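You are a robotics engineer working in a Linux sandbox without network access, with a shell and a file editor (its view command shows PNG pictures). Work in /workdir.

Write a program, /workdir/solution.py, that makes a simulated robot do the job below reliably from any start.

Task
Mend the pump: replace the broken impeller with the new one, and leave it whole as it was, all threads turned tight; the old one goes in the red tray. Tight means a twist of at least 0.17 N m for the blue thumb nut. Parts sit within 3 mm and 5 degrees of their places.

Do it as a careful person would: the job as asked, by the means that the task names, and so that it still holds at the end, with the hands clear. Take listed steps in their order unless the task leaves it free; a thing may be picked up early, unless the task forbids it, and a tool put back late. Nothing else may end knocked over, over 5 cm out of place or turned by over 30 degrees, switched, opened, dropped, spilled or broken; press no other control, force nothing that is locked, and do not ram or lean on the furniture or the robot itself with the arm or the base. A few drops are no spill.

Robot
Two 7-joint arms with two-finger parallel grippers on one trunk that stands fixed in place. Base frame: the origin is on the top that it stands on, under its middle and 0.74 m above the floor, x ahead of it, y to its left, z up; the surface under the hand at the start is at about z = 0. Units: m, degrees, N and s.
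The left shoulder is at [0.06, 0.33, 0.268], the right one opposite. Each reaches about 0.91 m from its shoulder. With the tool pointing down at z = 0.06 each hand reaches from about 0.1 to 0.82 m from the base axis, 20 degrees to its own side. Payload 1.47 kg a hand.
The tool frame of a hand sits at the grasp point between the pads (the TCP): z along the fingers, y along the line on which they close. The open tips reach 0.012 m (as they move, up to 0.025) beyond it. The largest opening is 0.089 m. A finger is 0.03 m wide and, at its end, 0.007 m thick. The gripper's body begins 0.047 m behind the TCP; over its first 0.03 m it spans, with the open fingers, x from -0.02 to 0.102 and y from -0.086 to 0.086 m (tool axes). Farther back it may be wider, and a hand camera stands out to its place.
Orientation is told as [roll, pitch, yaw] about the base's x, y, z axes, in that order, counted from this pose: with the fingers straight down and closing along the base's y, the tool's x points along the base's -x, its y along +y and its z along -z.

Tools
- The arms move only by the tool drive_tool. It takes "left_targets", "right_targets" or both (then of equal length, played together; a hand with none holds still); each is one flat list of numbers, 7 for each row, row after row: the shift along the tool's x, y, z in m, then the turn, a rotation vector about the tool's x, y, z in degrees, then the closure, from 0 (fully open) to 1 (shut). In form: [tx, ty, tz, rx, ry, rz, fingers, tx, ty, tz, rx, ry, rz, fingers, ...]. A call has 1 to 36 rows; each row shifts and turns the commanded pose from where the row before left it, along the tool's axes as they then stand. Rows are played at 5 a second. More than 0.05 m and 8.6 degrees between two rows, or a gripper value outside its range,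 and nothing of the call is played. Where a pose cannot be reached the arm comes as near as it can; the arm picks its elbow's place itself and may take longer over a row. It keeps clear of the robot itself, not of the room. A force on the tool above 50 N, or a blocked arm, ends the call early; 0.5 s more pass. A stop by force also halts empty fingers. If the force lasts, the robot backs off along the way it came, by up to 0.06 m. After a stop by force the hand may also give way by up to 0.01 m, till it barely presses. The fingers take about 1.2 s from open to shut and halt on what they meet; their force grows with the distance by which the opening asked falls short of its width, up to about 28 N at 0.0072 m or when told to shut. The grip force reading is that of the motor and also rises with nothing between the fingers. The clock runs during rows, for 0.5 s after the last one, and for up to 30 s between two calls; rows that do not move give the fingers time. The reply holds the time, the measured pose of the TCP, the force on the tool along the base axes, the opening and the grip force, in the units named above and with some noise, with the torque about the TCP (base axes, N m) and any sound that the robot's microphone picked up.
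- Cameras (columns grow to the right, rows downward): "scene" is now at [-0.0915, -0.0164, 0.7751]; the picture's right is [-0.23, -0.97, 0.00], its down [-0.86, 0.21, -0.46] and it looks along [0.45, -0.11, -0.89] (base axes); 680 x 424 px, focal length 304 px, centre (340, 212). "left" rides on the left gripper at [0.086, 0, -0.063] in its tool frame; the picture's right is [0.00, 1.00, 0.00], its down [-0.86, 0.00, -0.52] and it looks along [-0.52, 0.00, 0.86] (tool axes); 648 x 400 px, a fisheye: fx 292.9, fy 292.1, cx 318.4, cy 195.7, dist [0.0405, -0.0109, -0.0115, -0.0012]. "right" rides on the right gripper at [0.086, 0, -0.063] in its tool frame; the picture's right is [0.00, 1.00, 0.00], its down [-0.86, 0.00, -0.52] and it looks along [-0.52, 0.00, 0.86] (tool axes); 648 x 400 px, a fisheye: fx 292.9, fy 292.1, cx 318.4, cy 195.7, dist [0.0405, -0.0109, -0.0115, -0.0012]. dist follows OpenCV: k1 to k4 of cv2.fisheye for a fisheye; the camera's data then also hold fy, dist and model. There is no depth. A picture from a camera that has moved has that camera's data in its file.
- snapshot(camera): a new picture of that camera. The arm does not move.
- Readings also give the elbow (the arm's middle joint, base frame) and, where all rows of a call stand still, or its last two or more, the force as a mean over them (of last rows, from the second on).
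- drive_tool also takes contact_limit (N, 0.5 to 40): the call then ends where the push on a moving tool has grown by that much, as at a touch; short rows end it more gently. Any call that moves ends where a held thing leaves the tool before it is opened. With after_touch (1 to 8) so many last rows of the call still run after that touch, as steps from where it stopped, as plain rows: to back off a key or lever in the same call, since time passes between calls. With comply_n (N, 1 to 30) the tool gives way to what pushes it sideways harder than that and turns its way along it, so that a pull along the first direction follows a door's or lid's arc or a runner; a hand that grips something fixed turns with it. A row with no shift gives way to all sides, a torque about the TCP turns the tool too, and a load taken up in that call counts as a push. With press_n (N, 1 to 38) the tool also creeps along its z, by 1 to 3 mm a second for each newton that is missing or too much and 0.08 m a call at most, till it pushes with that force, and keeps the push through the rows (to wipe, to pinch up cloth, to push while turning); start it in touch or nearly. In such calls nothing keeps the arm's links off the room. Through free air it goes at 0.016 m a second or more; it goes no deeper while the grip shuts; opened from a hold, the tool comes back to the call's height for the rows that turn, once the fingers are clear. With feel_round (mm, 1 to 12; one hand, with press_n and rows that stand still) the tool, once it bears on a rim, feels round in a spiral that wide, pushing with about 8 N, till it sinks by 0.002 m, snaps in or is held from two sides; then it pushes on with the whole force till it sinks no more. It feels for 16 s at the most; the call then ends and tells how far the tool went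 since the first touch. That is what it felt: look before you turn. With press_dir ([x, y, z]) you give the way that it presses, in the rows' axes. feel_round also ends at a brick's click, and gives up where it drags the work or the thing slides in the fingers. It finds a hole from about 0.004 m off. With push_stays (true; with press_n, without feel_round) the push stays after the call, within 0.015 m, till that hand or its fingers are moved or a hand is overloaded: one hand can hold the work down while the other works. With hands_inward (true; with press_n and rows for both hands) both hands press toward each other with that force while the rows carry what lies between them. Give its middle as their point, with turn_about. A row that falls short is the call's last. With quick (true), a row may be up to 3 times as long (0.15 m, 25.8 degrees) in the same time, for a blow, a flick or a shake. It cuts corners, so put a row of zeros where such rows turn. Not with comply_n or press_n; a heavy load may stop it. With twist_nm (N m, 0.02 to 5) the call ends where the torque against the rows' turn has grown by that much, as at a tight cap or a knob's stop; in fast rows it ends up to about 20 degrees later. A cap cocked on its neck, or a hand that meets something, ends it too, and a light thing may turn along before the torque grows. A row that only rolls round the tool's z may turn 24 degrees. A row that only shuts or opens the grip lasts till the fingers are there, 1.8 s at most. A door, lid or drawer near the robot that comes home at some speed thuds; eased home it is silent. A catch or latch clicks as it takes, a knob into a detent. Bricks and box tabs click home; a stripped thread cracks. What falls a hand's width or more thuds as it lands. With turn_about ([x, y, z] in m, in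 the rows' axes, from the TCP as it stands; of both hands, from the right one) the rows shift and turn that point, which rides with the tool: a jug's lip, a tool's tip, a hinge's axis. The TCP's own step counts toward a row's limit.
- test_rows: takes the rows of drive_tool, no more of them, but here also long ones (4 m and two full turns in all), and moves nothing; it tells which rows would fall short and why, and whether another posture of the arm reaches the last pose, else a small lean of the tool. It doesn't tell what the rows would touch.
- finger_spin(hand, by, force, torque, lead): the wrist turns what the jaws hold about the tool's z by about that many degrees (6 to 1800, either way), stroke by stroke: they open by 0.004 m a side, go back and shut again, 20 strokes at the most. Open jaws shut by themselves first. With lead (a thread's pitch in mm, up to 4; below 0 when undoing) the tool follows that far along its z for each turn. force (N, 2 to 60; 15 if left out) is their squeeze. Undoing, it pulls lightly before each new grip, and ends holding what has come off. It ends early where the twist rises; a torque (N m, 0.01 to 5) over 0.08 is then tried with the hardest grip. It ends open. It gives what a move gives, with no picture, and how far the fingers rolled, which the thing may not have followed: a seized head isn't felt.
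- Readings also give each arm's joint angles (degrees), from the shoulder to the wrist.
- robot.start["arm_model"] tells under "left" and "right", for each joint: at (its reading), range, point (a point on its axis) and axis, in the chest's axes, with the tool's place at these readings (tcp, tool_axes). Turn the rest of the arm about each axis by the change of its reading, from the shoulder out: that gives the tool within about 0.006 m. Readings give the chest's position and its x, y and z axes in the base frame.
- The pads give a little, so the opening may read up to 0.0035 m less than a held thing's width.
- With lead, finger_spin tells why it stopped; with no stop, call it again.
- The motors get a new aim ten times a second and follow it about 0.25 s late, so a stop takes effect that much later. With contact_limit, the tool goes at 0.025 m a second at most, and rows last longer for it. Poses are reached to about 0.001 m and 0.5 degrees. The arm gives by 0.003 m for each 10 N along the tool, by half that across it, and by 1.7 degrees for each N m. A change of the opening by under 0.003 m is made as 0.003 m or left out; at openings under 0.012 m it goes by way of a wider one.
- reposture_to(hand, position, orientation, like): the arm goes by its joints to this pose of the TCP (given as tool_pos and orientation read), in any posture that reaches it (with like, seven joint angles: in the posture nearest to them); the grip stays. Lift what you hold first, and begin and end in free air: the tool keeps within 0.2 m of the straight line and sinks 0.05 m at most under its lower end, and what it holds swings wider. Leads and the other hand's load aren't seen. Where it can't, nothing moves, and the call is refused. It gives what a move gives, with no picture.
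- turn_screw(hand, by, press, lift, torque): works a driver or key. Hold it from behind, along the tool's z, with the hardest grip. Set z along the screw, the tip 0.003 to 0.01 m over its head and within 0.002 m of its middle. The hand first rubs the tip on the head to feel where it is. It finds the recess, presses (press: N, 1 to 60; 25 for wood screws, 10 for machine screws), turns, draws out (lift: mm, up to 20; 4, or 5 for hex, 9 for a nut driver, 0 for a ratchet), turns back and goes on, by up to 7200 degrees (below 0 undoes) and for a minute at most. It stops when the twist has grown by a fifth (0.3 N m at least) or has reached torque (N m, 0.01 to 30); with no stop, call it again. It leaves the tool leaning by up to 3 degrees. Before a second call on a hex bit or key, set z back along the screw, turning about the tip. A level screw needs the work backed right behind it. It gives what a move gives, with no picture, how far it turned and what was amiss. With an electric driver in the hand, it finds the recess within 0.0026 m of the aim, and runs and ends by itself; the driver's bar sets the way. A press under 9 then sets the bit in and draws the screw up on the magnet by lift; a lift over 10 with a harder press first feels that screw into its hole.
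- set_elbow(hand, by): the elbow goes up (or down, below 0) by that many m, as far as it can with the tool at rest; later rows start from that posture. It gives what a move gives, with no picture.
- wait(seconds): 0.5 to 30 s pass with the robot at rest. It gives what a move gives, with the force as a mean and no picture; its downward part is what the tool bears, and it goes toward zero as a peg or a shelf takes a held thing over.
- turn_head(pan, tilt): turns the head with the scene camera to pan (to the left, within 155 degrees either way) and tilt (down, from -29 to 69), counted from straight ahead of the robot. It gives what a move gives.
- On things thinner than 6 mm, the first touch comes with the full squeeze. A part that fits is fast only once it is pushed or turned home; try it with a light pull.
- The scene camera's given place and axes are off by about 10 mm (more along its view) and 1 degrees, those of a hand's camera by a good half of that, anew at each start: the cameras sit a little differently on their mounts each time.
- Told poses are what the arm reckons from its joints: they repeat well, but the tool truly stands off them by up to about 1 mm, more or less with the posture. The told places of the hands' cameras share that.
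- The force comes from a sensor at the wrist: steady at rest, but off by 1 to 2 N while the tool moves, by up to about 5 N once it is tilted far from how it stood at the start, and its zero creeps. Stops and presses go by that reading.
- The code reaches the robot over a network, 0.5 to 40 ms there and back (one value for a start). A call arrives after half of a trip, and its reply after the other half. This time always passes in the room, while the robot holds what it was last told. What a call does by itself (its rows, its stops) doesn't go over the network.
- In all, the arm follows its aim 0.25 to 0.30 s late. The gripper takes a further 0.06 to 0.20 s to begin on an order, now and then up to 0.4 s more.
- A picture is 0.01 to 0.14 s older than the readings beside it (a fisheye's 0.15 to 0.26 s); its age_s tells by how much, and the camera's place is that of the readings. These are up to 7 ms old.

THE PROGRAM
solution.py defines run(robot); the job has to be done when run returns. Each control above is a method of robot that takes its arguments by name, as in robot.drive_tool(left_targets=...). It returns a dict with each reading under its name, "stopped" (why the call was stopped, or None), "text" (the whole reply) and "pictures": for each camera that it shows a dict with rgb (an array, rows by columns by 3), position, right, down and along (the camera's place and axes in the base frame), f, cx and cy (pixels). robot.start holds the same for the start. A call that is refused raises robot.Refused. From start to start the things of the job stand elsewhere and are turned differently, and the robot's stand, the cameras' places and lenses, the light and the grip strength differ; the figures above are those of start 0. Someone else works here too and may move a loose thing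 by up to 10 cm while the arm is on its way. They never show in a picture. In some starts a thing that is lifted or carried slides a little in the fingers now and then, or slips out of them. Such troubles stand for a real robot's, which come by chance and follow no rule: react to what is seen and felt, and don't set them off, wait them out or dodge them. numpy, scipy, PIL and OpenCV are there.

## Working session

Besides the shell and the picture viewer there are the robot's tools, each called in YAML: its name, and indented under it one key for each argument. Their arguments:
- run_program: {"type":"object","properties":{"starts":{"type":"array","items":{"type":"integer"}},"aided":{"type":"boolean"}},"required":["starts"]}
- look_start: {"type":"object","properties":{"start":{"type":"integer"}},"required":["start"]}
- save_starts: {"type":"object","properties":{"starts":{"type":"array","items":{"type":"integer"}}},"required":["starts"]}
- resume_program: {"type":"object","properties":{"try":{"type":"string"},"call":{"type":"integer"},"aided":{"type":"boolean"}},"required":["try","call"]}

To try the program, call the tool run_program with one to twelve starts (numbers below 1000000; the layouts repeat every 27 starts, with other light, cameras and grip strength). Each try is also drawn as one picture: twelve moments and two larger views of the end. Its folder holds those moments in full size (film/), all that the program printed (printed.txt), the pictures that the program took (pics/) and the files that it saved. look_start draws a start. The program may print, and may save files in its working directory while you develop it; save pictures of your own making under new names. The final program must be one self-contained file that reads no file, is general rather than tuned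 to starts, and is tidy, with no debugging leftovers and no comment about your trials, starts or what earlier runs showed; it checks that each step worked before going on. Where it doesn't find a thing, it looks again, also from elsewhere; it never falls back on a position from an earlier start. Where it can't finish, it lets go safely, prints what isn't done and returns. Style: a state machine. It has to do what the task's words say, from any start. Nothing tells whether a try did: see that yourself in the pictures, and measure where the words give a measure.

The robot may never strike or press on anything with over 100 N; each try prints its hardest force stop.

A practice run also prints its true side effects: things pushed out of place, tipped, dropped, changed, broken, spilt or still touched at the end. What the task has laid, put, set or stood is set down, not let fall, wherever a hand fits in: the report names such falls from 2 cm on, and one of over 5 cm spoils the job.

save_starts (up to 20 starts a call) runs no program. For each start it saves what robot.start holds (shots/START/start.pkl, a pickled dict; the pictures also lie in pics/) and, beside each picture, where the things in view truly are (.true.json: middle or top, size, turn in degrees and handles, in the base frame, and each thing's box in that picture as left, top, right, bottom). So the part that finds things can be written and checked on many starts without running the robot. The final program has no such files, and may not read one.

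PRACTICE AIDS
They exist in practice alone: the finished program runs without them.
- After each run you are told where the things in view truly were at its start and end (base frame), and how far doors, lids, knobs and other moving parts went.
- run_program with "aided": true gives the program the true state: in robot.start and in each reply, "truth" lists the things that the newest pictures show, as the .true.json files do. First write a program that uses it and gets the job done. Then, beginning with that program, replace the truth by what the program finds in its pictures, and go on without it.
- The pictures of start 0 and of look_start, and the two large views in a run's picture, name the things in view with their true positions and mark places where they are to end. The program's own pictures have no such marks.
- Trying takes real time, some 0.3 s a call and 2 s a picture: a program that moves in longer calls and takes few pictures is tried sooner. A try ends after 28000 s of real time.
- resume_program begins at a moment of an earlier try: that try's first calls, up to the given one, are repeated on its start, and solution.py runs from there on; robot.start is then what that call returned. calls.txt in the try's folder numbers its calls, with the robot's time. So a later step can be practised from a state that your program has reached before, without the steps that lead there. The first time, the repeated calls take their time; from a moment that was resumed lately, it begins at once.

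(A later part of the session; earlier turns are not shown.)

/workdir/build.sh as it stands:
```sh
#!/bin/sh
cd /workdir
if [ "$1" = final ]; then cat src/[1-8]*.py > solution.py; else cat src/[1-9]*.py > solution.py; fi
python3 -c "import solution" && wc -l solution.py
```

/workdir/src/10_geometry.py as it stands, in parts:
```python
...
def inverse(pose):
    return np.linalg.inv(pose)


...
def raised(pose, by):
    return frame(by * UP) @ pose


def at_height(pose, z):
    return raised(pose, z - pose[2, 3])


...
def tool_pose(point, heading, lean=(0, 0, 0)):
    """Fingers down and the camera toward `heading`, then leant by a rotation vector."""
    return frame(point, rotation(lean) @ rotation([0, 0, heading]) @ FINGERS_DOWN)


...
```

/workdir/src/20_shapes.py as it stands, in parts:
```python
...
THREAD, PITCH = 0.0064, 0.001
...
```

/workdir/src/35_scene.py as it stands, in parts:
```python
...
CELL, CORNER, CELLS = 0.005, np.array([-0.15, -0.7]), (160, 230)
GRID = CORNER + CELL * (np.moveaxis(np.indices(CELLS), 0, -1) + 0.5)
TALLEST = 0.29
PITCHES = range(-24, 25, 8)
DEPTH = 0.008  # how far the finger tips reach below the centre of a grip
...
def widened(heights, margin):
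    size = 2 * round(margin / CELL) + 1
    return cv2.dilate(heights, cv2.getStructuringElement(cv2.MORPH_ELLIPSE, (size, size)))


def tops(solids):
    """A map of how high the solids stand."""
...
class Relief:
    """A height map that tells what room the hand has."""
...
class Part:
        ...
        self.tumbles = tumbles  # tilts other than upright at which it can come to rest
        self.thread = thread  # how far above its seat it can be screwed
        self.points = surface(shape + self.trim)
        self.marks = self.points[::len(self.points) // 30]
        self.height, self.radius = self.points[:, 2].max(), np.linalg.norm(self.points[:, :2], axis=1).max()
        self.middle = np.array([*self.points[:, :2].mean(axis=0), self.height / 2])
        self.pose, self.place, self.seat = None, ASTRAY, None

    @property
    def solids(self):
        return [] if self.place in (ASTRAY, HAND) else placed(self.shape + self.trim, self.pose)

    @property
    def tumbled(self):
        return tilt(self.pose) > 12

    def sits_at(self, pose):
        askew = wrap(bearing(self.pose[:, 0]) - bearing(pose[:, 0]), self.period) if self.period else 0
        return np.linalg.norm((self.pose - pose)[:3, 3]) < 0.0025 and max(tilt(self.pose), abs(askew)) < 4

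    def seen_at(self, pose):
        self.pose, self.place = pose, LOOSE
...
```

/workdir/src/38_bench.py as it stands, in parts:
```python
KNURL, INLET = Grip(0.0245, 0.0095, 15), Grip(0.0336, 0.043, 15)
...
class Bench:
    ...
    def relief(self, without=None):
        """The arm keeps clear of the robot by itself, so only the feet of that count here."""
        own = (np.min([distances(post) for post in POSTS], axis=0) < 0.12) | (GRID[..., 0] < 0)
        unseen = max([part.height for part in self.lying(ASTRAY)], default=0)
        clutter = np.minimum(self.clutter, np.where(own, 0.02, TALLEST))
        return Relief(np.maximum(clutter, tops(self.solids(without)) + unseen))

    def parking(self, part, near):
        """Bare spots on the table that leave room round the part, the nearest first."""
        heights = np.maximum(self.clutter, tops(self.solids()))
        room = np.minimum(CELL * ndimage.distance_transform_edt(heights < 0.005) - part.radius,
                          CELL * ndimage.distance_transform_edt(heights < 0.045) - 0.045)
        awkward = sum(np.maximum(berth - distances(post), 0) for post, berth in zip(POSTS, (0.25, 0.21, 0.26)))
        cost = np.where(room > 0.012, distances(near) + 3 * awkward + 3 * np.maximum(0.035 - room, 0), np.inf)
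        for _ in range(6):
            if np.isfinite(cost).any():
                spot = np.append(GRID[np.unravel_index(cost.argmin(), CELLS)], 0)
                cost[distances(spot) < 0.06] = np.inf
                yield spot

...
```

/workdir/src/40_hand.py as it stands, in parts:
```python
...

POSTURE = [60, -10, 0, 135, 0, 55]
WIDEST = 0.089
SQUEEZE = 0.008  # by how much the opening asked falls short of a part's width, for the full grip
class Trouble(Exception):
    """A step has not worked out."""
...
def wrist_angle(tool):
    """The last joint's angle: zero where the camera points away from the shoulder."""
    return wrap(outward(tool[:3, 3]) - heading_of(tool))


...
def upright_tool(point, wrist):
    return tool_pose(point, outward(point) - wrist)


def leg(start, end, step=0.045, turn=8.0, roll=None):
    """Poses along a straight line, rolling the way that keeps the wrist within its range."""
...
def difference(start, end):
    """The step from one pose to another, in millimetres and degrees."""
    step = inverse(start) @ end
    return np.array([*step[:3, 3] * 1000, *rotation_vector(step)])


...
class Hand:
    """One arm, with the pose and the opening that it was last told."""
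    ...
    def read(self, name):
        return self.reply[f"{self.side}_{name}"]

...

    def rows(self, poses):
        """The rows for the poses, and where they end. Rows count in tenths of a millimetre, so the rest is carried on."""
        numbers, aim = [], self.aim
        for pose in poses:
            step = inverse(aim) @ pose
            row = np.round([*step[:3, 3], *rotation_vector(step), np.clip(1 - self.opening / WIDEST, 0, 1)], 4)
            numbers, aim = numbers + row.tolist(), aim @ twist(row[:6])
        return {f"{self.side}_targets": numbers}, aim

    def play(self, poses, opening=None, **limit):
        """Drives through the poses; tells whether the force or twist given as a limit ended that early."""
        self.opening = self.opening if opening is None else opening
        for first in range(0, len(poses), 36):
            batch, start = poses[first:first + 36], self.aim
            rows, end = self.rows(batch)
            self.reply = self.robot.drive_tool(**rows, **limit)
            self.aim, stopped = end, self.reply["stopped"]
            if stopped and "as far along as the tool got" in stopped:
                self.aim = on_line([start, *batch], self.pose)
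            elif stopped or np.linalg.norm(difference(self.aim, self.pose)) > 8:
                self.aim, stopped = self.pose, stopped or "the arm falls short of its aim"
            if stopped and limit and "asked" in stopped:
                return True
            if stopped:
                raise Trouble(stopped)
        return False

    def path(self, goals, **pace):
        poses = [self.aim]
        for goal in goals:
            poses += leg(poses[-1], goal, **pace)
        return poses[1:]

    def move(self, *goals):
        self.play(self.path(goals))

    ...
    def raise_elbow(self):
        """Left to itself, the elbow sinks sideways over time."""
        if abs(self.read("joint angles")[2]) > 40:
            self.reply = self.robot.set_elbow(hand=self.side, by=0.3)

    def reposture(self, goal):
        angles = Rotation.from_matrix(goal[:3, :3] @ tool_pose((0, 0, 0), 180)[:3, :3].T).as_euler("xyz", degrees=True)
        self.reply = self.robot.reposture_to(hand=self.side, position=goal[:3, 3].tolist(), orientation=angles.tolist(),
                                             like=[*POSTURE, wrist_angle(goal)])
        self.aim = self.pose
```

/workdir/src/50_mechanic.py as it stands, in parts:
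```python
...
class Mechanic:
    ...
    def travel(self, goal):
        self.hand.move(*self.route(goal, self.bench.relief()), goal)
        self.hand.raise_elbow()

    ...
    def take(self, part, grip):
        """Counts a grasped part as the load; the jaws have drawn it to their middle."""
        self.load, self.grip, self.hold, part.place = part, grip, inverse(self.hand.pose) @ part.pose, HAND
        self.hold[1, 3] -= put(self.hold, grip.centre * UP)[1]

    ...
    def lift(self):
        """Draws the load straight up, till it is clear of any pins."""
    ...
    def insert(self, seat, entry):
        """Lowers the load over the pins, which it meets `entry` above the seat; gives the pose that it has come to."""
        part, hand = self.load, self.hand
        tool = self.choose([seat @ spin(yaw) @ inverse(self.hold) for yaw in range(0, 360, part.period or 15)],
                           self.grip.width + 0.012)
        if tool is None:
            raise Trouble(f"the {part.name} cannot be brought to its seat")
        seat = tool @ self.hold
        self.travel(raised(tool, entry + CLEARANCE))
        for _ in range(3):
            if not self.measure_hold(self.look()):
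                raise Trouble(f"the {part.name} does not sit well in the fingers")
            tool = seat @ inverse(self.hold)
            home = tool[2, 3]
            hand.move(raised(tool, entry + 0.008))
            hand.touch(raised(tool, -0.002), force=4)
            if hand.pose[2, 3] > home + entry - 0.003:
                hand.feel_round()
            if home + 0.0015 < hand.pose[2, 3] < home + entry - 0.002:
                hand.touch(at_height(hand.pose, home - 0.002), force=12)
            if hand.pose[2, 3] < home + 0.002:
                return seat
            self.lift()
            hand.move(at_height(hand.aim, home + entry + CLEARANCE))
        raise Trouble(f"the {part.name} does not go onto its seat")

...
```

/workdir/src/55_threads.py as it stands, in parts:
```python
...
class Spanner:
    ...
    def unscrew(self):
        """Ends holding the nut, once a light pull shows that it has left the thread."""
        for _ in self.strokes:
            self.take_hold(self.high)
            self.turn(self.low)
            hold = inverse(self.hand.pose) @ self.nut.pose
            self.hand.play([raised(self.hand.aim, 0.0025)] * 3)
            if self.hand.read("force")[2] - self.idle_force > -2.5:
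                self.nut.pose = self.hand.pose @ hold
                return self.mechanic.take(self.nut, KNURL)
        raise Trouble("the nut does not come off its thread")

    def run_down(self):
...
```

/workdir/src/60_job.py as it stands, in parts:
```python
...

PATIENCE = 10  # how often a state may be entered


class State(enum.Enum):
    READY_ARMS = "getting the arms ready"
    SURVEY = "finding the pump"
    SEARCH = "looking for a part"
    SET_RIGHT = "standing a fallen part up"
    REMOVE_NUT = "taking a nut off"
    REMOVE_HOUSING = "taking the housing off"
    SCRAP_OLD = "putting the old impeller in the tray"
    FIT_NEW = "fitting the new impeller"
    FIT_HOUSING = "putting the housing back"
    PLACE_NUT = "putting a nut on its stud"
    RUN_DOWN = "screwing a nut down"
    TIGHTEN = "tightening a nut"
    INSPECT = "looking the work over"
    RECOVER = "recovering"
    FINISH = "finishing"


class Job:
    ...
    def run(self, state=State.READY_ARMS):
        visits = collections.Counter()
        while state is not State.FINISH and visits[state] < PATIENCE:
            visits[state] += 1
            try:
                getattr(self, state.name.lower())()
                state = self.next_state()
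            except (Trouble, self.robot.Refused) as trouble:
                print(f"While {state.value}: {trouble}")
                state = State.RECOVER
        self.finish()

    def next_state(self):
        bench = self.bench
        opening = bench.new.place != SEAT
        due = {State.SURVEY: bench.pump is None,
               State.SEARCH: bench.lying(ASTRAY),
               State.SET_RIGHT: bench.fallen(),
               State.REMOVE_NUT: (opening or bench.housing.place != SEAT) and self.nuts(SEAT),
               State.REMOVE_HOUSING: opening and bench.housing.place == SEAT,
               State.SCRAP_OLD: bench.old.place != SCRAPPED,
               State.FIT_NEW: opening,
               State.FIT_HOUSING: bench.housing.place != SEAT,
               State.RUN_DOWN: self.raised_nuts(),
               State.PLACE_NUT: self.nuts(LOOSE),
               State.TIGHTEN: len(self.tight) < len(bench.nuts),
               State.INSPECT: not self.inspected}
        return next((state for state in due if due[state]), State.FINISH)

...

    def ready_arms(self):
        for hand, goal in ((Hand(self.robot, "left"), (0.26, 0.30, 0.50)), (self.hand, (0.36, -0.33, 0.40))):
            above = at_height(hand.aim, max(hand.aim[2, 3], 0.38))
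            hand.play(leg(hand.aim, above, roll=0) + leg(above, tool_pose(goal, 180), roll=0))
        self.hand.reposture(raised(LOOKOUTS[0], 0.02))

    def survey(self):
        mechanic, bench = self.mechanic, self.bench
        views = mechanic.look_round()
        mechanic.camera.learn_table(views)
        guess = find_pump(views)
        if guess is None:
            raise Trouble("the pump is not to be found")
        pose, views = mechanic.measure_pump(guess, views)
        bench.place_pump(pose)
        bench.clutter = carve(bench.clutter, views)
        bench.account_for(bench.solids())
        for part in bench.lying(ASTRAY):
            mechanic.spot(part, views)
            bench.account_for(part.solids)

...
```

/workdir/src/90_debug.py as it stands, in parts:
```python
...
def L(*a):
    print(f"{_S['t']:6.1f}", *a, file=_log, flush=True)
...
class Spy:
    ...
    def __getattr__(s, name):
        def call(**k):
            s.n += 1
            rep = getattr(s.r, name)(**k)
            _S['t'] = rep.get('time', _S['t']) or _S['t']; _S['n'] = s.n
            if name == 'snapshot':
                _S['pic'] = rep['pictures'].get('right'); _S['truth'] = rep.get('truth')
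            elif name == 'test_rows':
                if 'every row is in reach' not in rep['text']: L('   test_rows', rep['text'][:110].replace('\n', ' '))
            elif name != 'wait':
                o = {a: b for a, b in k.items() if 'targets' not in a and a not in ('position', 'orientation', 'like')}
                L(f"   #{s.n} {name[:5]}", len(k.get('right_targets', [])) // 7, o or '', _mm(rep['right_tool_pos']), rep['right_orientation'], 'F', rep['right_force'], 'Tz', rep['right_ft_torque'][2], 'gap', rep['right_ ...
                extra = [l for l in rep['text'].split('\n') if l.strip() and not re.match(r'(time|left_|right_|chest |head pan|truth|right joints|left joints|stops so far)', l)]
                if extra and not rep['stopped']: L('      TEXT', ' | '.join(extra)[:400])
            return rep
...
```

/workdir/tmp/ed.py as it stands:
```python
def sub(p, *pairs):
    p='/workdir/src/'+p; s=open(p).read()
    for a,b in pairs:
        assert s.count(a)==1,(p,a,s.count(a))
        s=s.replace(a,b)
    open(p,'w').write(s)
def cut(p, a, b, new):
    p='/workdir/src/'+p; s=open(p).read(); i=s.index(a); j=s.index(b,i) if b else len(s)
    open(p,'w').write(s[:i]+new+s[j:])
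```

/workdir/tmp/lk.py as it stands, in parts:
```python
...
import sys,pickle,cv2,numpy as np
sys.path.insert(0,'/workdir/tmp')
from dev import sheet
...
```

```bash
cd /workdir && cat > tmp/e1.py <<'EOF'
import sys; sys.path.insert(0,'/workdir/tmp')
from ed import *
sub('38_bench.py',
 ('''        clutter = np.minimum(self.clutter, np.where(own, 0.02, TALLEST))
        return Relief(np.maximum(clutter, tops(self.solids(without)) + unseen))''',
  '''        clutter = np.minimum(self.clutter, np.where(own, 0.02, TALLEST))
        overhangs = widened(clutter * (clutter > TALL), 0.025)
        return Relief(np.max([clutter, overhangs, tops(self.solids(without)) + unseen], axis=0))'''),
 ('''        cost = np.where(room > 0.012,''', '''        awkward += np.maximum(0.14 - CELL * ndimage.distance_transform_edt(heights < TALL), 0) / 2
        cost = np.where(room > 0.012,'''))
sub('35_scene.py', ('TALLEST = 0.29\n', 'TALL, TALLEST = 0.15, 0.29\n'))
sub('40_hand.py',
 ('POSTURE = [60, -10, 0, 135, 0, 55]\n', ''),
 ('''            elif stopped or np.linalg.norm(difference(self.aim, self.pose)) > 8:
                self.aim, stopped = self.pose, stopped or "the arm falls short of its aim"
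''', '''            elif stopped:
                self.aim = self.pose
            elif np.linalg.norm(difference(end, self.pose)) > 8:
                self.back_out([start, *batch])
                stopped = "the arm falls short of its aim"
'''),
 ('''    def path(self, goals, **pace):''', '''    def back_out(self, poses):
        """Goes back a little along the way that it came, from where the arm could go no farther."""
        self.aim = self.pose
        reached = np.argmin([np.linalg.norm(difference(pose, self.aim)) for pose in poses])
        rows, _ = self.rows(self.path([poses[max(reached - 2, 0)]]))
        self.reply = self.robot.drive_tool(**rows)
        self.aim = self.pose

    def path(self, goals, **pace):'''),
 ('''        """Left to itself, the elbow sinks sideways over time."""
        if abs(self.read("joint angles")[2]) > 40:''', '''        if self.wrung > 40:'''),
 ('''    def rows(self, poses):''', '''    @property
    def wrung(self):
        """How far the upper arm is turned about itself; this creeps up as the arm picks its own elbow."""
        return abs(self.read("joint angles")[2])

    def rows(self, poses):'''),
 ('def reposture(self, goal):', 'def reposture(self, goal, like):'),
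 ('''self.robot.reposture_to(hand=self.side, position=goal[:3, 3].tolist(), orientation=angles.tolist(),
                                             like=[*POSTURE, wrist_angle(goal)])''', '''self.robot.reposture_to(hand=self.side, position=goal[:3, 3].tolist(),
                                             orientation=angles.tolist(), like=like)'''))
sub('55_threads.py',
 ('''            hold = inverse(self.hand.pose) @ self.nut.pose
            self.hand.play([raised(self.hand.aim, 0.0025)] * 3)
            if self.hand.read("force")[2] - self.idle_force > -2.5:
                self.nut.pose = self.hand.pose @ hold
                return self.mechanic.take(self.nut, KNURL)
        raise Trouble("the nut does not come off its thread")
''', '''            if self.height > THREAD - PITCH / 2 and self.comes_away():
                self.mechanic.take(self.nut, KNURL)
                return self.mechanic.lift()
        raise Trouble("the nut does not come off its thread")

    def comes_away(self):
        hold = inverse(self.hand.pose) @ self.nut.pose
        self.hand.play([raised(self.hand.aim, 0.003)] * 3)
        free = self.hand.read("force")[2] - self.idle_force > -2.5
        if free:
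            self.nut.pose = self.hand.pose @ hold
        return free
'''))
sub('60_job.py',
 ('''PATIENCE = 10  # how often a state may be entered
''', '''PATIENCE = 12  # how often a state may be entered
# A tool pose and joint angles for each arm: the left out of the way, the right ready for work.
LEFT_REST = tool_pose((0.26, 0.30, 0.52), 205), [50, -38, -40, 98, -20, 122, -135]
RIGHT_REST = tool_pose((0.36, -0.38, 0.38), 0), [-10, -10, 0, 100, 0, 110, -10]
'''),
 ('''    SURVEY = ''', '''    UNWIND = "unwinding the arm"
    SURVEY = '''),
 ('''        due = {State.SURVEY: bench.pump is None,''', '''        due = {State.UNWIND: self.hand.wrung > 65,
               State.SURVEY: bench.pump is None,'''))
cut('60_job.py', '    def ready_arms(self):', '    def survey(self):', '''    def ready_arms(self):
        left, right = Hand(self.robot, "left"), self.hand
        left.play(leg(left.aim, at_height(left.aim, 0.45), roll=0), opening=0.02)
        left.reposture(*LEFT_REST)
        above = at_height(right.aim, max(right.aim[2, 3], 0.38))
        right.play(leg(right.aim, above, roll=0) + leg(above, tool_pose((0.36, -0.33, 0.40), 180), roll=0))
        right.reposture(*RIGHT_REST)

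    def unwind(self):
        self.mechanic.travel(RIGHT_REST[0])
        self.hand.reposture(*RIGHT_REST)

''')
EOF
python3 tmp/e1.py; cat > src/95_exp.py <<'EOF'
def _experiment(job, state):
    job.ready_arms()
    robot = job.robot.r
    right = job.hand; rep = robot.wait(seconds=0.5)
    out = [rep['right_joint angles'], rep['left_joint angles'], rep['left_elbow']]
    right.move(upright_tool((0.28, -0.08, 0.34), 0))
    for z in (0.03, 0.14, 0.25, 0.34):
        row = []
        for x in (0.12, 0.167, 0.27):
            best = 0
            for y in (0.08, 0.13, 0.15, 0.17, 0.19, 0.21, 0.25):
                tools = [upright_tool((x, y, z), w) for w in range(-144, 145, 48)]
                rows, _ = right.rows(right.path([raised(tools[3], 0.05), tools[3], *tools], step=0.15, turn=45))
                text = robot.test_rows(**rows)['text']
                if 'every row is in reach' not in text:
                    if 'other arm' not in text: best = (best, re.findall(r'row \d+: ([^;]*)', text)[0][-8:])
                    break
                best = y
            row.append(best)
        out.append((z, row))
    L(*out)
EOF
./build.sh
```

```text
1665 solution.py
```

run_program:
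  starts: [114,12]
  aided: true

```text
start 114: the program ran to its end; ended at 20 s after 80 calls; force stops 0; side effects: none; picture: runs/029_start114/film.png
truly, at the start (base frame, m): new impeller middle [0.122, 0.14, 0.012], turned 32.0 degrees; pump housing middle [0.21, 0.103, 0.103], turned -90.0 degrees; blue thumb nut middle [0.21, 0.047, 0.113], turned -90.0 degrees; blue thumb nut middle [0.253, 0.13, 0.113], turned -90.0 degrees; blue thumb nut middle [0.167, 0.13, 0.113], turned -90.0 degrees; red tray inside top [0.205, -0.203, 0.004], turned -168.0 degrees; pump leaflet middle [0.462, -0.132, 0.133], turned -86.0 degrees; pencil case middle [0.536, 0.525, 0.03], turned -83.0 degrees
truly, at the end (base frame, m): new impeller middle [0.122, 0.14, 0.012], turned 32.0 degrees; pump housing middle [0.21, 0.103, 0.103], turned -90.0 degrees; blue thumb nut middle [0.21, 0.047, 0.113], turned -90.0 degrees; blue thumb nut middle [0.253, 0.13, 0.113], turned -90.0 degrees; blue thumb nut middle [0.167, 0.13, 0.113], turned -90.0 degrees; red tray inside top [0.205, -0.203, 0.004], turned -168.0 degrees; pump leaflet middle [0.462, -0.132, 0.133], turned -86.0 degrees; red tray middle [0.205, -0.203, 0.013], turned -168.0 degrees
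end 17.7

start 12: the program ran to its end; ended at 14 s after 80 calls; force stops 0; side effects: none; picture: runs/029_start12/film.png
truly, at the start (base frame, m): new impeller middle [0.371, -0.205, 0.012], turned -110.0 degrees; pump housing middle [0.147, -0.062, 0.103], turned -45.0 degrees; blue thumb nut middle [0.186, -0.101, 0.113], turned -45.0 degrees; blue thumb nut middle [0.158, -0.011, 0.113], turned -45.0 degrees; blue thumb nut middle [0.096, -0.073, 0.113], turned -45.0 degrees; broken impeller middle [0.148, -0.064, 0.086], turned -45.0 degrees; red tray inside top [0.371, -0.371, 0.004], turned 45.0 degrees; pump leaflet middle [0.496, -0.006, 0.133], turned -57.0 degrees; red tray middle [0.371, -0.371, 0.013], turned 45.0 degrees
truly, at the end (base frame, m): new impeller middle [0.371, -0.205, 0.012], turned -110.0 degrees; pump housing middle [0.147, -0.062, 0.103], turned -45.0 degrees; blue thumb nut middle [0.186, -0.101, 0.113], turned -45.0 degrees; blue thumb nut middle [0.158, -0.011, 0.113], turned -45.0 degrees; blue thumb nut middle [0.096, -0.073, 0.113], turned -45.0 degrees; broken impeller middle [0.148, -0.064, 0.086], turned -45.0 degrees; red tray inside top [0.371, -0.371, 0.004], turned 45.0 degrees; pump leaflet middle [0.496, -0.006, 0.133], turned -57.0 degrees
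end 12.4
```

```bash
cd /workdir && cat runs/029_start*/log.txt | cut -c1-430
```

```text
   1.2    #1 drive 0  [462.8, -3.3, 353.8] [0.1, -0.1, 0.0] F [-0.1, 0.0, -0.1] Tz 0.0 gap 0.0887 J [12, -2, -140]  
   7.4    #2 repos 0 {'hand': 'left'} [462.8, -3.3, 353.8] [0.1, -0.1, 0.0] F [0.0, 0.1, -0.2] Tz 0.0 gap 0.0887 J [12, -2, -140]  
   9.9    #3 drive 9  [360.0, -330.1, 400.2] [0.1, -0.1, 0.0] F [0.0, 0.2, -0.1] Tz 0.01 gap 0.0887 J [-11, -6, -173]  
  13.9    #4 repos 0 {'hand': 'right'} [360.0, -380.5, 380.0] [-0.2, 0.0, -179.8] F [-0.1, 0.2, -0.3] Tz 0.01 gap 0.0887 J [0, 0, -10]  
  17.7    #5 drive 7  [281.4, -80.4, 338.8] [0.1, -0.1, -131.6] F [-0.2, -0.2, -0.1] Tz 0.0 gap 0.0887 J [26, 13, -14]  
  17.7 [-9.8, -32.4, 0.1, 121.4, 0.2, 91.0, -10.0] [56.0, -42.2, -17.5, 97.4, -14.2, 122.5, -119.8] [-0.016, 0.4708, 0.5189] (0.03, [(0.17, "t's body"), (0.19, "t's body"), 0.25]) (0.14, [0.17, 0.19, 0.25]) (0.25, [0.19, 0.21, 0.19]) (0.34, [0.21, 0.19, 0.19])
   1.2    #1 drive 0  [343.8, -486.1, 380.0] [0.0, -0.1, 0.1] F [0.1, 0.1, 0.1] Tz 0.0 gap 0.0888 J [20, 10, 140]  
   3.1    #2 repos 0 {'hand': 'left'} [343.9, -485.9, 380.0] [0.0, -0.1, 0.1] F [-0.2, 0.0, 0.0] Tz 0.0 gap 0.0888 J [20, 10, 140]  
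   4.7    #3 drive 5  [359.9, -329.5, 400.0] [-0.2, -0.1, 0.1] F [-0.1, 0.3, 0.0] Tz 0.01 gap 0.0888 J [30, 20, 156]  
   8.6    #4 repos 0 {'hand': 'right'} [359.7, -380.2, 379.5] [0.0, 0.0, -179.9] F [-0.1, 0.2, 0.2] Tz 0.0 gap 0.0888 J [-1, 0, -9]  
  12.4    #5 drive 7  [281.5, -80.4, 340.6] [0.1, 0.0, -131.5] F [0.1, 0.1, -0.1] Tz 0.0 gap 0.0888 J [25, 13, -14]  
  12.4 [-8.2, -32.5, -0.8, 121.6, -0.5, 91.0, -9.0] [55.2, -42.0, -17.3, 97.5, -13.8, 122.4, -120.7] [-0.018, 0.469, 0.5192] (0.03, [(0.17, "t's body"), (0.19, "t's body"), 0.25]) (0.14, [0.17, 0.19, 0.25]) (0.25, [0.19, 0.21, 0.19]) (0.34, [0.21, 0.19, 0.19])
```

```bash
cd /workdir && cat > tmp/e1.py <<'EOF'
import sys; sys.path.insert(0,'/workdir/tmp')
from ed import *
sub('60_job.py',
 ('''LEFT_REST = tool_pose((0.26, 0.30, 0.52), 205), [50, -38, -40, 98, -20, 122, -135]
RIGHT_REST = tool_pose((0.36, -0.38, 0.38), 0), [-10, -10, 0, 100, 0, 110, -10]
''', '''LEFT_REST = tool_pose((0.26, 0.30, 0.52), 205), [55, -42, -18, 98, -14, 122, -120]
RIGHT_REST = tool_pose((0.39, 0, 0.38), 45), [45, 0, 0, 88, 0, 88, 0]  # with the upper arm upright
'''),
 ('''        above = at_height(right.aim, max(right.aim[2, 3], 0.38))
        right.play(leg(right.aim, above, roll=0) + leg(above, tool_pose((0.36, -0.33, 0.40), 180), roll=0))
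''', '''        right.play(leg(right.aim, at_height(right.aim, 0.4), roll=0))
'''))
EOF
python3 tmp/e1.py; cat > src/95_exp.py <<'EOF'
def _experiment(job, state):
    job.ready_arms(); right = job.hand
    L(right.read('joint angles'))
    job.bench.clutter[:] = 0.2
    for like in ([170, 0, -125, 88, 0, 88, 0], [-80, 0, 125, 88, 0, 88, 0]):
        right.reposture(RIGHT_REST[0], like); L(right.read('joint angles'))
        job.mechanic.travel(upright_tool((0.2, -0.15, 0.33), 40)); L(right.read('joint angles'))
        job.unwind(); L(right.read('joint angles'))
EOF
./build.sh
```

```text
1651 solution.py
```

run_program:
  starts: [12]
  aided: true

```text
start 12: the program ran to its end; ended at 36 s after 16 calls; force stops 0; side effects: none; picture: runs/030_start12/film.png
truly, at the start (base frame, m): new impeller middle [0.371, -0.205, 0.012], turned -110.0 degrees; pump housing middle [0.147, -0.062, 0.103], turned -45.0 degrees; blue thumb nut middle [0.186, -0.101, 0.113], turned -45.0 degrees; blue thumb nut middle [0.158, -0.011, 0.113], turned -45.0 degrees; blue thumb nut middle [0.096, -0.073, 0.113], turned -45.0 degrees; broken impeller middle [0.148, -0.064, 0.086], turned -45.0 degrees; red tray inside top [0.371, -0.371, 0.004], turned 45.0 degrees; pump leaflet middle [0.496, -0.006, 0.133], turned -57.0 degrees; red tray middle [0.371, -0.371, 0.013], turned 45.0 degrees
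truly, at the end (base frame, m): new impeller middle [0.371, -0.205, 0.012], turned -110.0 degrees; pump housing middle [0.147, -0.062, 0.103], turned -45.0 degrees; blue thumb nut middle [0.186, -0.101, 0.113], turned -45.0 degrees; blue thumb nut middle [0.158, -0.011, 0.113], turned -45.0 degrees; blue thumb nut middle [0.096, -0.073, 0.113], turned -45.0 degrees; broken impeller middle [0.148, -0.064, 0.086], turned -45.0 degrees; red tray inside top [0.371, -0.371, 0.004], turned 45.0 degrees; pump leaflet middle [0.496, -0.006, 0.133], turned -57.0 degrees
end 35.6
```

```bash
cd /workdir && cat runs/030_start*/log.txt | cut -c1-130; rm src/95_exp.py; ./build.sh
```

```text
   1.2    #1 drive 0  [343.8, -486.1, 380.0] [0.0, -0.1, 0.1] F [0.0, -0.1, 0.0] Tz 0.0 gap 0.0888 J [20, 10, 140]  
   3.1    #2 repos 0 {'hand': 'left'} [343.9, -485.9, 380.0] [0.0, -0.1, 0.1] F [0.0, 0.0, -0.1] Tz 0.0 gap 0.0888 J [20, 10, 140]
   3.9    #3 drive 1  [343.3, -486.6, 400.2] [0.0, -0.1, 0.1] F [-0.1, 0.1, -0.1] Tz -0.01 gap 0.0888 J [20, 10, 140]  
   7.4    #4 repos 0 {'hand': 'right'} [390.0, 0.6, 380.0] [0.1, 0.0, -135.0] F [-0.2, 0.1, -0.2] Tz -0.02 gap 0.0888 J [7, 0, 0] 
   7.4 [37.6, -1.3, 7.4, 93.4, 0.1, 87.9, 0.0]
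  10.4    #5 repos 0 {'hand': 'right'} [389.7, 0.1, 379.9] [0.0, -0.2, -134.9] F [0.0, 0.4, 0.1] Tz 0.01 gap 0.0888 J [-113, 3, -2
  10.4 [155.4, 3.3, -112.7, 93.3, 3.0, 88.2, -2.5]
  13.2    #6 drive 11  [199.6, -149.7, 329.6] [0.1, 0.3, -167.9] F [0.2, 0.2, 0.2] Tz 0.01 gap 0.0888 J [-147, 35, -13]  
  14.4    #7 set_e 0 {'hand': 'right', 'by': 0.3} [199.9, -149.7, 329.6] [0.1, 0.2, -167.9] F [-0.1, 0.3, 0.0] Tz 0.0 gap 0.0888 J
  14.4       TEXT right hand out of reach, approached as far as the arm can: row 1
  14.4 [173.7, 63.8, -150.4, 137.3, 26.8, 101.6, 1.7]
  17.2    #8 drive 11  [390.1, 0.1, 379.9] [0.1, 0.3, -135.0] F [-0.2, 0.1, 0.1] Tz -0.01 gap 0.0888 J [-103, 25, -20]  
  18.2    #9 set_e 0 {'hand': 'right', 'by': 0.3} [390.2, 0.2, 380.0] [0.1, 0.3, -135.0] F [-0.2, 0.1, 0.1] Tz -0.01 gap 0.0888 J 
  18.2       TEXT right hand out of reach, approached as far as the arm can: row 1
  21.0    #10 repos 0 {'hand': 'right'} [390.0, -0.1, 379.9] [0.1, 0.1, -134.9] F [0.1, 0.1, -0.2] Tz 0.0 gap 0.0888 J [-18, -1, 0
  21.0 [63.2, -1.6, -17.8, 93.8, -0.6, 87.6, 0.4]
  24.4    #11 repos 0 {'hand': 'right'} [390.2, 0.1, 379.9] [-0.1, -0.1, -135.1] F [-0.1, 0.5, 0.0] Tz 0.0 gap 0.0888 J [119, -2, 
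  24.4 [-72.3, 2.6, 119.0, 93.3, -2.2, 88.1, 1.8]
  27.2    #12 drive 11  [200.0, -150.4, 329.9] [0.1, 0.1, -167.7] F [-0.1, 0.3, 0.4] Tz 0.0 gap 0.0888 J [160, -16, 62]  
  28.4    #13 set_e 0 {'hand': 'right', 'by': 0.3} [200.0, -150.0, 329.5] [0.1, 0.1, -167.6] F [-0.1, 0.0, 0.0] Tz -0.01 gap 0.088
  28.4       TEXT right hand out of reach, approached as far as the arm can: row 1
  28.4 [-110.9, 51.0, 170.1, 139.4, -7.8, 91.1, 50.3]
  31.1    #14 drive 11  [390.2, -0.1, 380.4] [0.1, 0.1, -134.7] F [0.0, 0.0, 0.1] Tz 0.01 gap 0.0888 J [134, -2, 1]  
  32.0    #15 set_e 0 {'hand': 'right', 'by': 0.3} [389.8, -0.2, 380.2] [0.1, 0.1, -134.8] F [-0.1, 0.4, 0.1] Tz 0.0 gap 0.0888 J 
  32.0       TEXT right hand out of reach, approached as far as the arm can: row 1
  35.6    #16 repos 0 {'hand': 'right'} [390.4, 1.2, 379.7] [0.2, -1.2, -135.0] F [-0.2, 0.2, 0.1] Tz 0.0 gap 0.0888 J [91, 0, 0] 
  35.6 [-46.2, 0.1, 91.4, 91.7, -0.3, 89.4, 0.3]
1643 solution.py
```

```bash
cd /workdir && cat > tmp/e1.py <<'EOF'
import sys; sys.path.insert(0,'/workdir/tmp')
from ed import *
sub('60_job.py',
 ('''            visits[state] += 1
''', '''            visits[state] += state is not State.UNWIND
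'''),
 ('state = self.next_state()', 'state = self.next_state(state)'),
 ('def next_state(self):', 'def next_state(self, last):'),
 ('self.hand.wrung > 65,', 'self.hand.wrung > 65 and last is not State.UNWIND,'),
 ('''        self.hand.reposture(*RIGHT_REST)

    def survey''', '''        for _ in range(3):
            if self.hand.wrung > 30:
                with contextlib.suppress(self.robot.Refused):
                    self.hand.reposture(*RIGHT_REST)

    def survey'''))
sub('90_debug.py', ("if extra and not rep['stopped']:", "if extra and not rep['stopped'] and name != 'set_elbow':"))
EOF
python3 tmp/e1.py; ./build.sh
```

```text
1646 solution.py
```

run_program:
  starts: [112,114,123,124,125,126,127,128,130,131,132,133]
  aided: true

```text
start 112: the program ran to its end; ended at 900 s after 486 calls; force stops 0; side effects: none; picture: runs/031_start112/film.png
truly, at the start (base frame, m): new impeller middle [0.315, 0.089, 0.012], turned -99.0 degrees; pump housing middle [0.21, 0.103, 0.103], turned -90.0 degrees; blue thumb nut middle [0.21, 0.047, 0.113], turned -90.0 degrees; blue thumb nut middle [0.253, 0.13, 0.113], turned -90.0 degrees; blue thumb nut middle [0.167, 0.13, 0.113], turned -90.0 degrees; broken impeller middle [0.21, 0.1, 0.086], turned -90.0 degrees; red tray inside top [0.124, -0.139, 0.004], turned 19.0 degrees; pump leaflet middle [0.415, -0.201, 0.133], turned -100.0 degrees
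truly, at the end (base frame, m): new impeller middle [0.21, 0.101, 0.086], turned -90.0 degrees; pump housing middle [0.21, 0.103, 0.103], turned -90.0 degrees; blue thumb nut middle [0.21, 0.047, 0.113], turned -28.0 degrees; blue thumb nut middle [0.253, 0.13, 0.113], turned -137.0 degrees; blue thumb nut middle [0.167, 0.13, 0.113], turned -6.0 degrees; broken impeller middle [0.149, -0.13, 0.016], turned -104.0 degrees; red tray inside top [0.124, -0.139, 0.004], turned 19.0 degrees; pump leaflet middle [0.415, -0.201, 0.133], turned -100.0 degrees; red tray middle [0.124, -0.139, 0.013], turned 19.0 degrees
While putting the housing back: the housing is not where it was seen
The pump is mended.
end 900.0

start 114: the program ran to its end; ended at 864 s after 470 calls; force stops 0; side effects: none; picture: runs/031_start114/film.png
truly, at the start (base frame, m): new impeller middle [0.122, 0.14, 0.012], turned 32.0 degrees; pump housing middle [0.21, 0.103, 0.103], turned -90.0 degrees; blue thumb nut middle [0.21, 0.047, 0.113], turned -90.0 degrees; blue thumb nut middle [0.253, 0.13, 0.113], turned -90.0 degrees; blue thumb nut middle [0.167, 0.13, 0.113], turned -90.0 degrees; red tray inside top [0.205, -0.203, 0.004], turned -168.0 degrees; pump leaflet middle [0.462, -0.132, 0.133], turned -86.0 degrees; pencil case middle [0.536, 0.525, 0.03], turned -83.0 degrees
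truly, at the end (base frame, m): new impeller middle [0.21, 0.101, 0.086], turned 0.0 degrees; pump housing middle [0.21, 0.103, 0.103], turned -90.0 degrees; blue thumb nut middle [0.21, 0.047, 0.113], turned -42.0 degrees; blue thumb nut middle [0.253, 0.13, 0.113], turned -153.0 degrees; blue thumb nut middle [0.167, 0.13, 0.113], turned 25.0 degrees; broken impeller middle [0.231, -0.199, 0.016], turned -119.0 degrees; red tray inside top [0.205, -0.203, 0.004], turned -168.0 degrees; pump leaflet middle [0.462, -0.132, 0.133], turned -86.0 degrees; red tray middle [0.205, -0.203, 0.013], turned -168.0 degrees
The pump is mended.
end 864.5

start 123: the program ran to its end; ended at 926 s after 507 calls; force stops 0; side effects: none; picture: runs/031_start123/film.png
truly, at the start (base frame, m): new impeller middle [0.322, -0.245, 0.012], turned 176.0 degrees; pump housing middle [0.21, 0.003, 0.103], turned -90.0 degrees; blue thumb nut middle [0.21, -0.053, 0.113], turned -90.0 degrees; blue thumb nut middle [0.253, 0.03, 0.113], turned -90.0 degrees; blue thumb nut middle [0.167, 0.03, 0.113], turned -90.0 degrees; broken impeller middle [0.21, 0.0, 0.086], turned -90.0 degrees; red tray inside top [0.083, -0.184, 0.004], turned -93.0 degrees; pump leaflet middle [0.548, -0.215, 0.133], turned -88.0 degrees
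truly, at the end (base frame, m): new impeller middle [0.21, 0.0, 0.086], turned -180.0 degrees; pump housing middle [0.21, 0.003, 0.103], turned -90.0 degrees; blue thumb nut middle [0.21, -0.053, 0.113], turned -30.0 degrees; blue thumb nut middle [0.253, 0.03, 0.113], turned -101.0 degrees; blue thumb nut middle [0.167, 0.03, 0.113], turned -164.0 degrees; broken impeller middle [0.085, -0.16, 0.016], turned -88.0 degrees; red tray inside top [0.083, -0.184, 0.004], turned -93.0 degrees; pump leaflet middle [0.548, -0.215, 0.133], turned -88.0 degrees
While putting a nut on its stud: the arm falls short of its aim
The pump is mended.
end 925.6

start 124: the program ran to its end; ended at 858 s after 533 calls; force stops 0; side effects: none; picture: runs/031_start124/film.png
truly, at the start (base frame, m): new impeller middle [0.141, -0.047, 0.012], turned -70.0 degrees; pump housing middle [0.21, 0.103, 0.103], turned -90.0 degrees; blue thumb nut middle [0.21, 0.047, 0.113], turned -90.0 degrees; blue thumb nut middle [0.253, 0.13, 0.113], turned -90.0 degrees; blue thumb nut middle [0.167, 0.13, 0.113], turned -90.0 degrees; broken impeller middle [0.21, 0.1, 0.086], turned -90.0 degrees; red tray inside top [0.195, -0.191, 0.004], turned 156.0 degrees; pump leaflet middle [0.447, -0.033, 0.133], turned -85.0 degrees; red tray middle [0.195, -0.191, 0.013], turned 156.0 degrees
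truly, at the end (base frame, m): new impeller middle [0.21, 0.101, 0.086], turned -90.0 degrees; pump housing middle [0.21, 0.103, 0.103], turned -90.0 degrees; blue thumb nut middle [0.21, 0.047, 0.113], turned -91.0 degrees; blue thumb nut middle [0.253, 0.13, 0.113], turned -120.0 degrees; blue thumb nut middle [0.167, 0.13, 0.113], turned -33.0 degrees; broken impeller middle [0.196, -0.192, 0.016], turned -91.0 degrees; red tray inside top [0.195, -0.191, 0.004], turned 156.0 degrees; pump leaflet middle [0.447, -0.033, 0.133], turned -85.0 degrees; red tray middle [0.195, -0.191, 0.013], turned 156.0 degrees
The pump is mended.
end 857.7

start 125: the program ran to its end; ended at 833 s after 453 calls; force stops 0; side effects: none; picture: runs/031_start125/film.png
truly, at the start (base frame, m): new impeller middle [0.172, 0.125, 0.012], turned -24.0 degrees; pump housing middle [0.26, 0.103, 0.103], turned -90.0 degrees; blue thumb nut middle [0.26, 0.047, 0.113], turned -90.0 degrees; blue thumb nut middle [0.303, 0.13, 0.113], turned -90.0 degrees; blue thumb nut middle [0.217, 0.13, 0.113], turned -90.0 degrees; broken impeller middle [0.26, 0.1, 0.086], turned -90.0 degrees; red tray inside top [0.243, -0.118, 0.004], turned 167.0 degrees; pump leaflet middle [0.523, -0.12, 0.133], turned -92.0 degrees; red tray middle [0.243, -0.118, 0.013], turned 167.0 degrees
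truly, at the end (base frame, m): new impeller middle [0.26, 0.1, 0.086], turned -90.0 degrees; pump housing middle [0.26, 0.103, 0.103], turned -90.0 degrees; blue thumb nut middle [0.26, 0.047, 0.113], turned -86.0 degrees; blue thumb nut middle [0.303, 0.13, 0.113], turned -172.0 degrees; blue thumb nut middle [0.217, 0.13, 0.113], turned -123.0 degrees; broken impeller middle [0.243, -0.119, 0.016], turned -104.0 degrees; red tray inside top [0.243, -0.118, 0.004], turned 167.0 degrees; pump leaflet middle [0.523, -0.12, 0.133], turned -92.0 degrees; red tray middle [0.243, -0.118, 0.013], turned 167.0 degrees
The pump is mended.
end 832.8

start 126: the program ran to its end; ended at 455 s after 266 calls; force stops 0; side effects: none; picture: runs/031_start126/film.png
truly, at the start (base frame, m): new impeller middle [0.129, -0.203, 0.012], turned 58.0 degrees; pump housing middle [0.147, -0.062, 0.103], turned -45.0 degrees; blue thumb nut middle [0.186, -0.101, 0.113], turned -45.0 degrees; blue thumb nut middle [0.158, -0.011, 0.113], turned -45.0 degrees; blue thumb nut middle [0.096, -0.073, 0.113], turned -45.0 degrees; broken impeller middle [0.148, -0.064, 0.086], turned -45.0 degrees; red tray inside top [0.339, -0.376, 0.004], turned -20.0 degrees; pump leaflet middle [0.473, -0.052, 0.133], turned -32.0 degrees; red tray middle [0.339, -0.376, 0.013], turned -20.0 degrees
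truly, at the end (base frame, m): new impeller middle [0.129, -0.203, 0.012], turned 58.0 degrees; pump housing middle [0.387, -0.238, 0.034], turned -114.0 degrees; blue thumb nut middle [0.342, -0.185, 0.009], turned 8.0 degrees; blue thumb nut middle [0.188, 0.098, 0.008], turned 32.0 degrees; blue thumb nut middle [0.282, -0.213, 0.008], turned -37.0 degrees; broken impeller middle [0.148, -0.064, 0.086], turned -45.0 degrees; red tray inside top [0.339, -0.376, 0.004], turned -20.0 degrees; pump leaflet middle [0.473, -0.052, 0.133], turned -32.0 degrees; red tray middle [0.339, -0.376, 0.013], turned -20.0 degrees
While taking the housing off: the housing finds no footing
While recovering: the housing finds no footing
While recovering: the housing finds no footing
While recovering: the housing finds no footing
While recovering: the housing finds no footing
While recovering: the housing finds no footing
While recovering: the housing finds no footing
While recovering: the housing finds no footing
While recovering: the housing finds no footing
While recovering: the housing finds no footing
While recovering: the housing finds no footing
While recovering: the housing finds no footing
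While recovering: the housing finds no footing
Not done: nut lying loose, not on its seat; nut lying loose, not on its seat; nut lying loose, not on its seat; housing lying loose, not on its seat; old impeller on its seat, not in the tray; new impeller lying loose, not on its seat; nut not tightened; nut not tightened; nut not tightened.
end 455.1

start 127: the program ran to its end; ended at 959 s after 549 calls; force stops 0; side effects: none; picture: runs/031_start127/film.png
truly, at the start (base frame, m): new impeller middle [0.201, -0.352, 0.012], turned -32.0 degrees; pump housing middle [0.147, -0.062, 0.103], turned -45.0 degrees; blue thumb nut middle [0.186, -0.101, 0.113], turned -45.0 degrees; blue thumb nut middle [0.158, -0.011, 0.113], turned -45.0 degrees; blue thumb nut middle [0.096, -0.073, 0.113], turned -45.0 degrees; broken impeller middle [0.148, -0.064, 0.086], turned -45.0 degrees; red tray inside top [0.367, -0.46, 0.004], turned -29.0 degrees; pump leaflet middle [0.506, -0.056, 0.133], turned -62.0 degrees; red tray middle [0.367, -0.46, 0.013], turned -29.0 degrees
truly, at the end (base frame, m): new impeller middle [0.149, -0.063, 0.086], turned 45.0 degrees; pump housing middle [0.147, -0.061, 0.103], turned -45.0 degrees; blue thumb nut middle [0.186, -0.101, 0.113], turned 28.0 degrees; blue thumb nut middle [0.158, -0.011, 0.113], turned -25.0 degrees; blue thumb nut middle [0.096, -0.073, 0.113], turned -127.0 degrees; broken impeller middle [0.368, -0.461, 0.016], turned -136.0 degrees; red tray inside top [0.367, -0.46, 0.004], turned -29.0 degrees; pump leaflet middle [0.506, -0.056, 0.133], turned -62.0 degrees
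While standing a fallen part up: there is no room to take hold of the new impeller
While standing a fallen part up: there is no room to take hold of the new impeller
While standing a fallen part up: there is no room to take hold of the new impeller
While putting a nut on its stud: the nut is not where it was seen
The pump is mended.
end 959.0

start 128: the program ran to its end; ended at 899 s after 474 calls; force stops 0; side effects: none; picture: runs/031_start128/film.png
truly, at the start (base frame, m): new impeller middle [0.232, -0.163, 0.012], turned 11.0 degrees; pump housing middle [0.147, -0.062, 0.103], turned -45.0 degrees; blue thumb nut middle [0.186, -0.101, 0.113], turned -45.0 degrees; blue thumb nut middle [0.158, -0.011, 0.113], turned -45.0 degrees; blue thumb nut middle [0.096, -0.073, 0.113], turned -45.0 degrees; broken impeller middle [0.148, -0.064, 0.086], turned -45.0 degrees; red tray inside top [0.361, -0.424, 0.004], turned -66.0 degrees; pump leaflet middle [0.529, -0.032, 0.133], turned -42.0 degrees; red tray middle [0.361, -0.424, 0.013], turned -66.0 degrees
truly, at the end (base frame, m): new impeller middle [0.149, -0.063, 0.086], turned 135.0 degrees; pump housing middle [0.147, -0.061, 0.103], turned -45.0 degrees; blue thumb nut middle [0.186, -0.101, 0.113], turned -3.0 degrees; blue thumb nut middle [0.158, -0.011, 0.113], turned -12.0 degrees; blue thumb nut middle [0.096, -0.073, 0.113], turned -9.0 degrees; broken impeller middle [0.362, -0.425, 0.016], turned -136.0 degrees; red tray inside top [0.361, -0.424, 0.004], turned -66.0 degrees; pump leaflet middle [0.529, -0.032, 0.133], turned -42.0 degrees
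While fitting the new impeller: the new impeller is not where it was seen
The pump is mended.
end 898.8

start 130: the program ran to its end; ended at 825 s after 459 calls; force stops 0; side effects: none; picture: runs/031_start130/film.png
truly, at the start (base frame, m): new impeller middle [0.28, -0.207, 0.012], turned -46.0 degrees; pump housing middle [0.21, -0.047, 0.103], turned -90.0 degrees; blue thumb nut middle [0.21, -0.103, 0.113], turned -90.0 degrees; blue thumb nut middle [0.253, -0.02, 0.113], turned -90.0 degrees; blue thumb nut middle [0.167, -0.02, 0.113], turned -90.0 degrees; broken impeller middle [0.21, -0.05, 0.086], turned -90.0 degrees; red tray inside top [0.289, -0.341, 0.004], turned 149.0 degrees; pump leaflet middle [0.538, -0.294, 0.133], turned -95.0 degrees; red tray middle [0.289, -0.341, 0.013], turned 149.0 degrees
truly, at the end (base frame, m): new impeller middle [0.21, -0.05, 0.086], turned 0.0 degrees; pump housing middle [0.21, -0.047, 0.103], turned -90.0 degrees; blue thumb nut middle [0.21, -0.103, 0.113], turned -72.0 degrees; blue thumb nut middle [0.253, -0.02, 0.113], turned -137.0 degrees; blue thumb nut middle [0.167, -0.02, 0.113], turned -18.0 degrees; broken impeller middle [0.289, -0.341, 0.016], turned -164.0 degrees; red tray inside top [0.289, -0.341, 0.004], turned 149.0 degrees; pump leaflet middle [0.538, -0.294, 0.133], turned -95.0 degrees; red tray middle [0.289, -0.341, 0.013], turned 149.0 degrees
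The pump is mended.
end 825.0

start 131: the program ran to its end; ended at 835 s after 470 calls; force stops 0; side effects: none; picture: runs/031_start131/film.png
truly, at the start (base frame, m): new impeller middle [0.165, 0.054, 0.012], turned -158.0 degrees; pump housing middle [0.26, 0.053, 0.103], turned -90.0 degrees; blue thumb nut middle [0.26, -0.003, 0.113], turned -90.0 degrees; blue thumb nut middle [0.303, 0.081, 0.113], turned -90.0 degrees; blue thumb nut middle [0.217, 0.08, 0.113], turned -90.0 degrees; broken impeller middle [0.26, 0.05, 0.086], turned -90.0 degrees; red tray inside top [0.226, -0.317, 0.004], turned -60.0 degrees; pump leaflet middle [0.558, -0.206, 0.133], turned -102.0 degrees; red tray middle [0.226, -0.317, 0.013], turned -60.0 degrees
truly, at the end (base frame, m): new impeller middle [0.26, 0.051, 0.086], turned 90.0 degrees; pump housing middle [0.26, 0.052, 0.103], turned -90.0 degrees; blue thumb nut middle [0.26, -0.003, 0.113], turned -22.0 degrees; blue thumb nut middle [0.303, 0.081, 0.113], turned -129.0 degrees; blue thumb nut middle [0.217, 0.08, 0.113], turned -178.0 degrees; broken impeller middle [0.227, -0.317, 0.016], turned -146.0 degrees; red tray inside top [0.226, -0.317, 0.004], turned -60.0 degrees; pump leaflet middle [0.558, -0.206, 0.133], turned -102.0 degrees; red tray middle [0.226, -0.317, 0.013], turned -60.0 degrees
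The pump is mended.
end 835.3

start 132: the program ran to its end; ended at 969 s after 1666 calls; force stops 0; side effects: pump nut1 is still touched; picture: runs/031_start132/film.png
truly, at the start (base frame, m): new impeller middle [0.398, 0.018, 0.012], turned 7.0 degrees; pump housing middle [0.26, 0.053, 0.103], turned -90.0 degrees; blue thumb nut middle [0.26, -0.003, 0.113], turned -90.0 degrees; blue thumb nut middle [0.303, 0.081, 0.113], turned -90.0 degrees; blue thumb nut middle [0.217, 0.08, 0.113], turned -90.0 degrees; broken impeller middle [0.26, 0.05, 0.086], turned -90.0 degrees; red tray inside top [0.273, -0.413, 0.004], turned -83.0 degrees; pump leaflet middle [0.517, -0.248, 0.133], turned -83.0 degrees
truly, at the end (base frame, m): new impeller middle [0.26, 0.05, 0.086], turned 0.0 degrees; pump housing middle [0.26, 0.053, 0.103], turned -90.0 degrees; blue thumb nut middle [0.26, -0.003, 0.113], turned -18.0 degrees; blue thumb nut middle [0.638, 0.19, 0.042], turned -149.0 degrees; blue thumb nut middle [0.289, 0.197, 0.008], turned -70.0 degrees; broken impeller middle [0.274, -0.414, 0.016], turned -180.0 degrees; red tray inside top [0.273, -0.413, 0.004], turned -83.0 degrees; pencil case middle [0.586, 0.475, 0.03], turned -83.0 degrees; pump leaflet middle [0.489, -0.238, 0.133], turned -76.0 degrees
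While taking a nut off: stopped in row 13 (right hand): the held thing left the tool; the commanded pose is now the measured one
While putting the housing back: the housing is not where it was seen
While putting a nut on its stud: the nut is not where it was seen
While standing a fallen part up: the arm falls short of its aim
While standing a fallen part up: there is no room to take hold of the nut
While standing a fallen part up: the arm falls short of its aim
While standing a fallen part up: stopped in row 7 (right hand): the arm was blocked (forearm on something outside); the commanded pose is now the measured one
While standing a fallen part up: stopped in row 14 (right hand): the arm was blocked; the commanded pose is now the measured one
While recovering: stopped in row 5 (right hand): the arm was blocked; the commanded pose is now the measured one
While recovering: the arm falls short of its aim
While recovering: stopped in row 4 (right hand): the arm was blocked; the commanded pose is now the measured one
While recovering: the arm falls short of its aim
While recovering: the arm falls short of its aim
Not done: nut in the hand, not on its seat; nut lying loose, not on its seat; nut not tightened; nut not tightened; nut not tightened.
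end 969.0

start 133: the program ran to its end; ended at 812 s after 449 calls; force stops 0; side effects: none; picture: runs/031_start133/film.png
truly, at the start (base frame, m): new impeller middle [0.386, -0.153, 0.012], turned 85.0 degrees; pump housing middle [0.147, -0.062, 0.103], turned -45.0 degrees; blue thumb nut middle [0.186, -0.101, 0.113], turned -45.0 degrees; blue thumb nut middle [0.158, -0.011, 0.113], turned -45.0 degrees; blue thumb nut middle [0.096, -0.073, 0.113], turned -45.0 degrees; broken impeller middle [0.148, -0.064, 0.086], turned -45.0 degrees; red tray inside top [0.362, -0.423, 0.004], turned -31.0 degrees; pump leaflet middle [0.53, -0.04, 0.133], turned -54.0 degrees; red tray middle [0.362, -0.423, 0.013], turned -31.0 degrees
truly, at the end (base frame, m): new impeller middle [0.149, -0.063, 0.086], turned 135.0 degrees; pump housing middle [0.147, -0.061, 0.103], turned -45.0 degrees; blue thumb nut middle [0.186, -0.101, 0.113], turned 28.0 degrees; blue thumb nut middle [0.158, -0.011, 0.113], turned -31.0 degrees; blue thumb nut middle [0.096, -0.073, 0.113], turned 29.0 degrees; broken impeller middle [0.364, -0.423, 0.016], turned -149.0 degrees; red tray inside top [0.362, -0.423, 0.004], turned -31.0 degrees; pump leaflet middle [0.53, -0.04, 0.133], turned -54.0 degrees
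The pump is mended.
end 812.2
```

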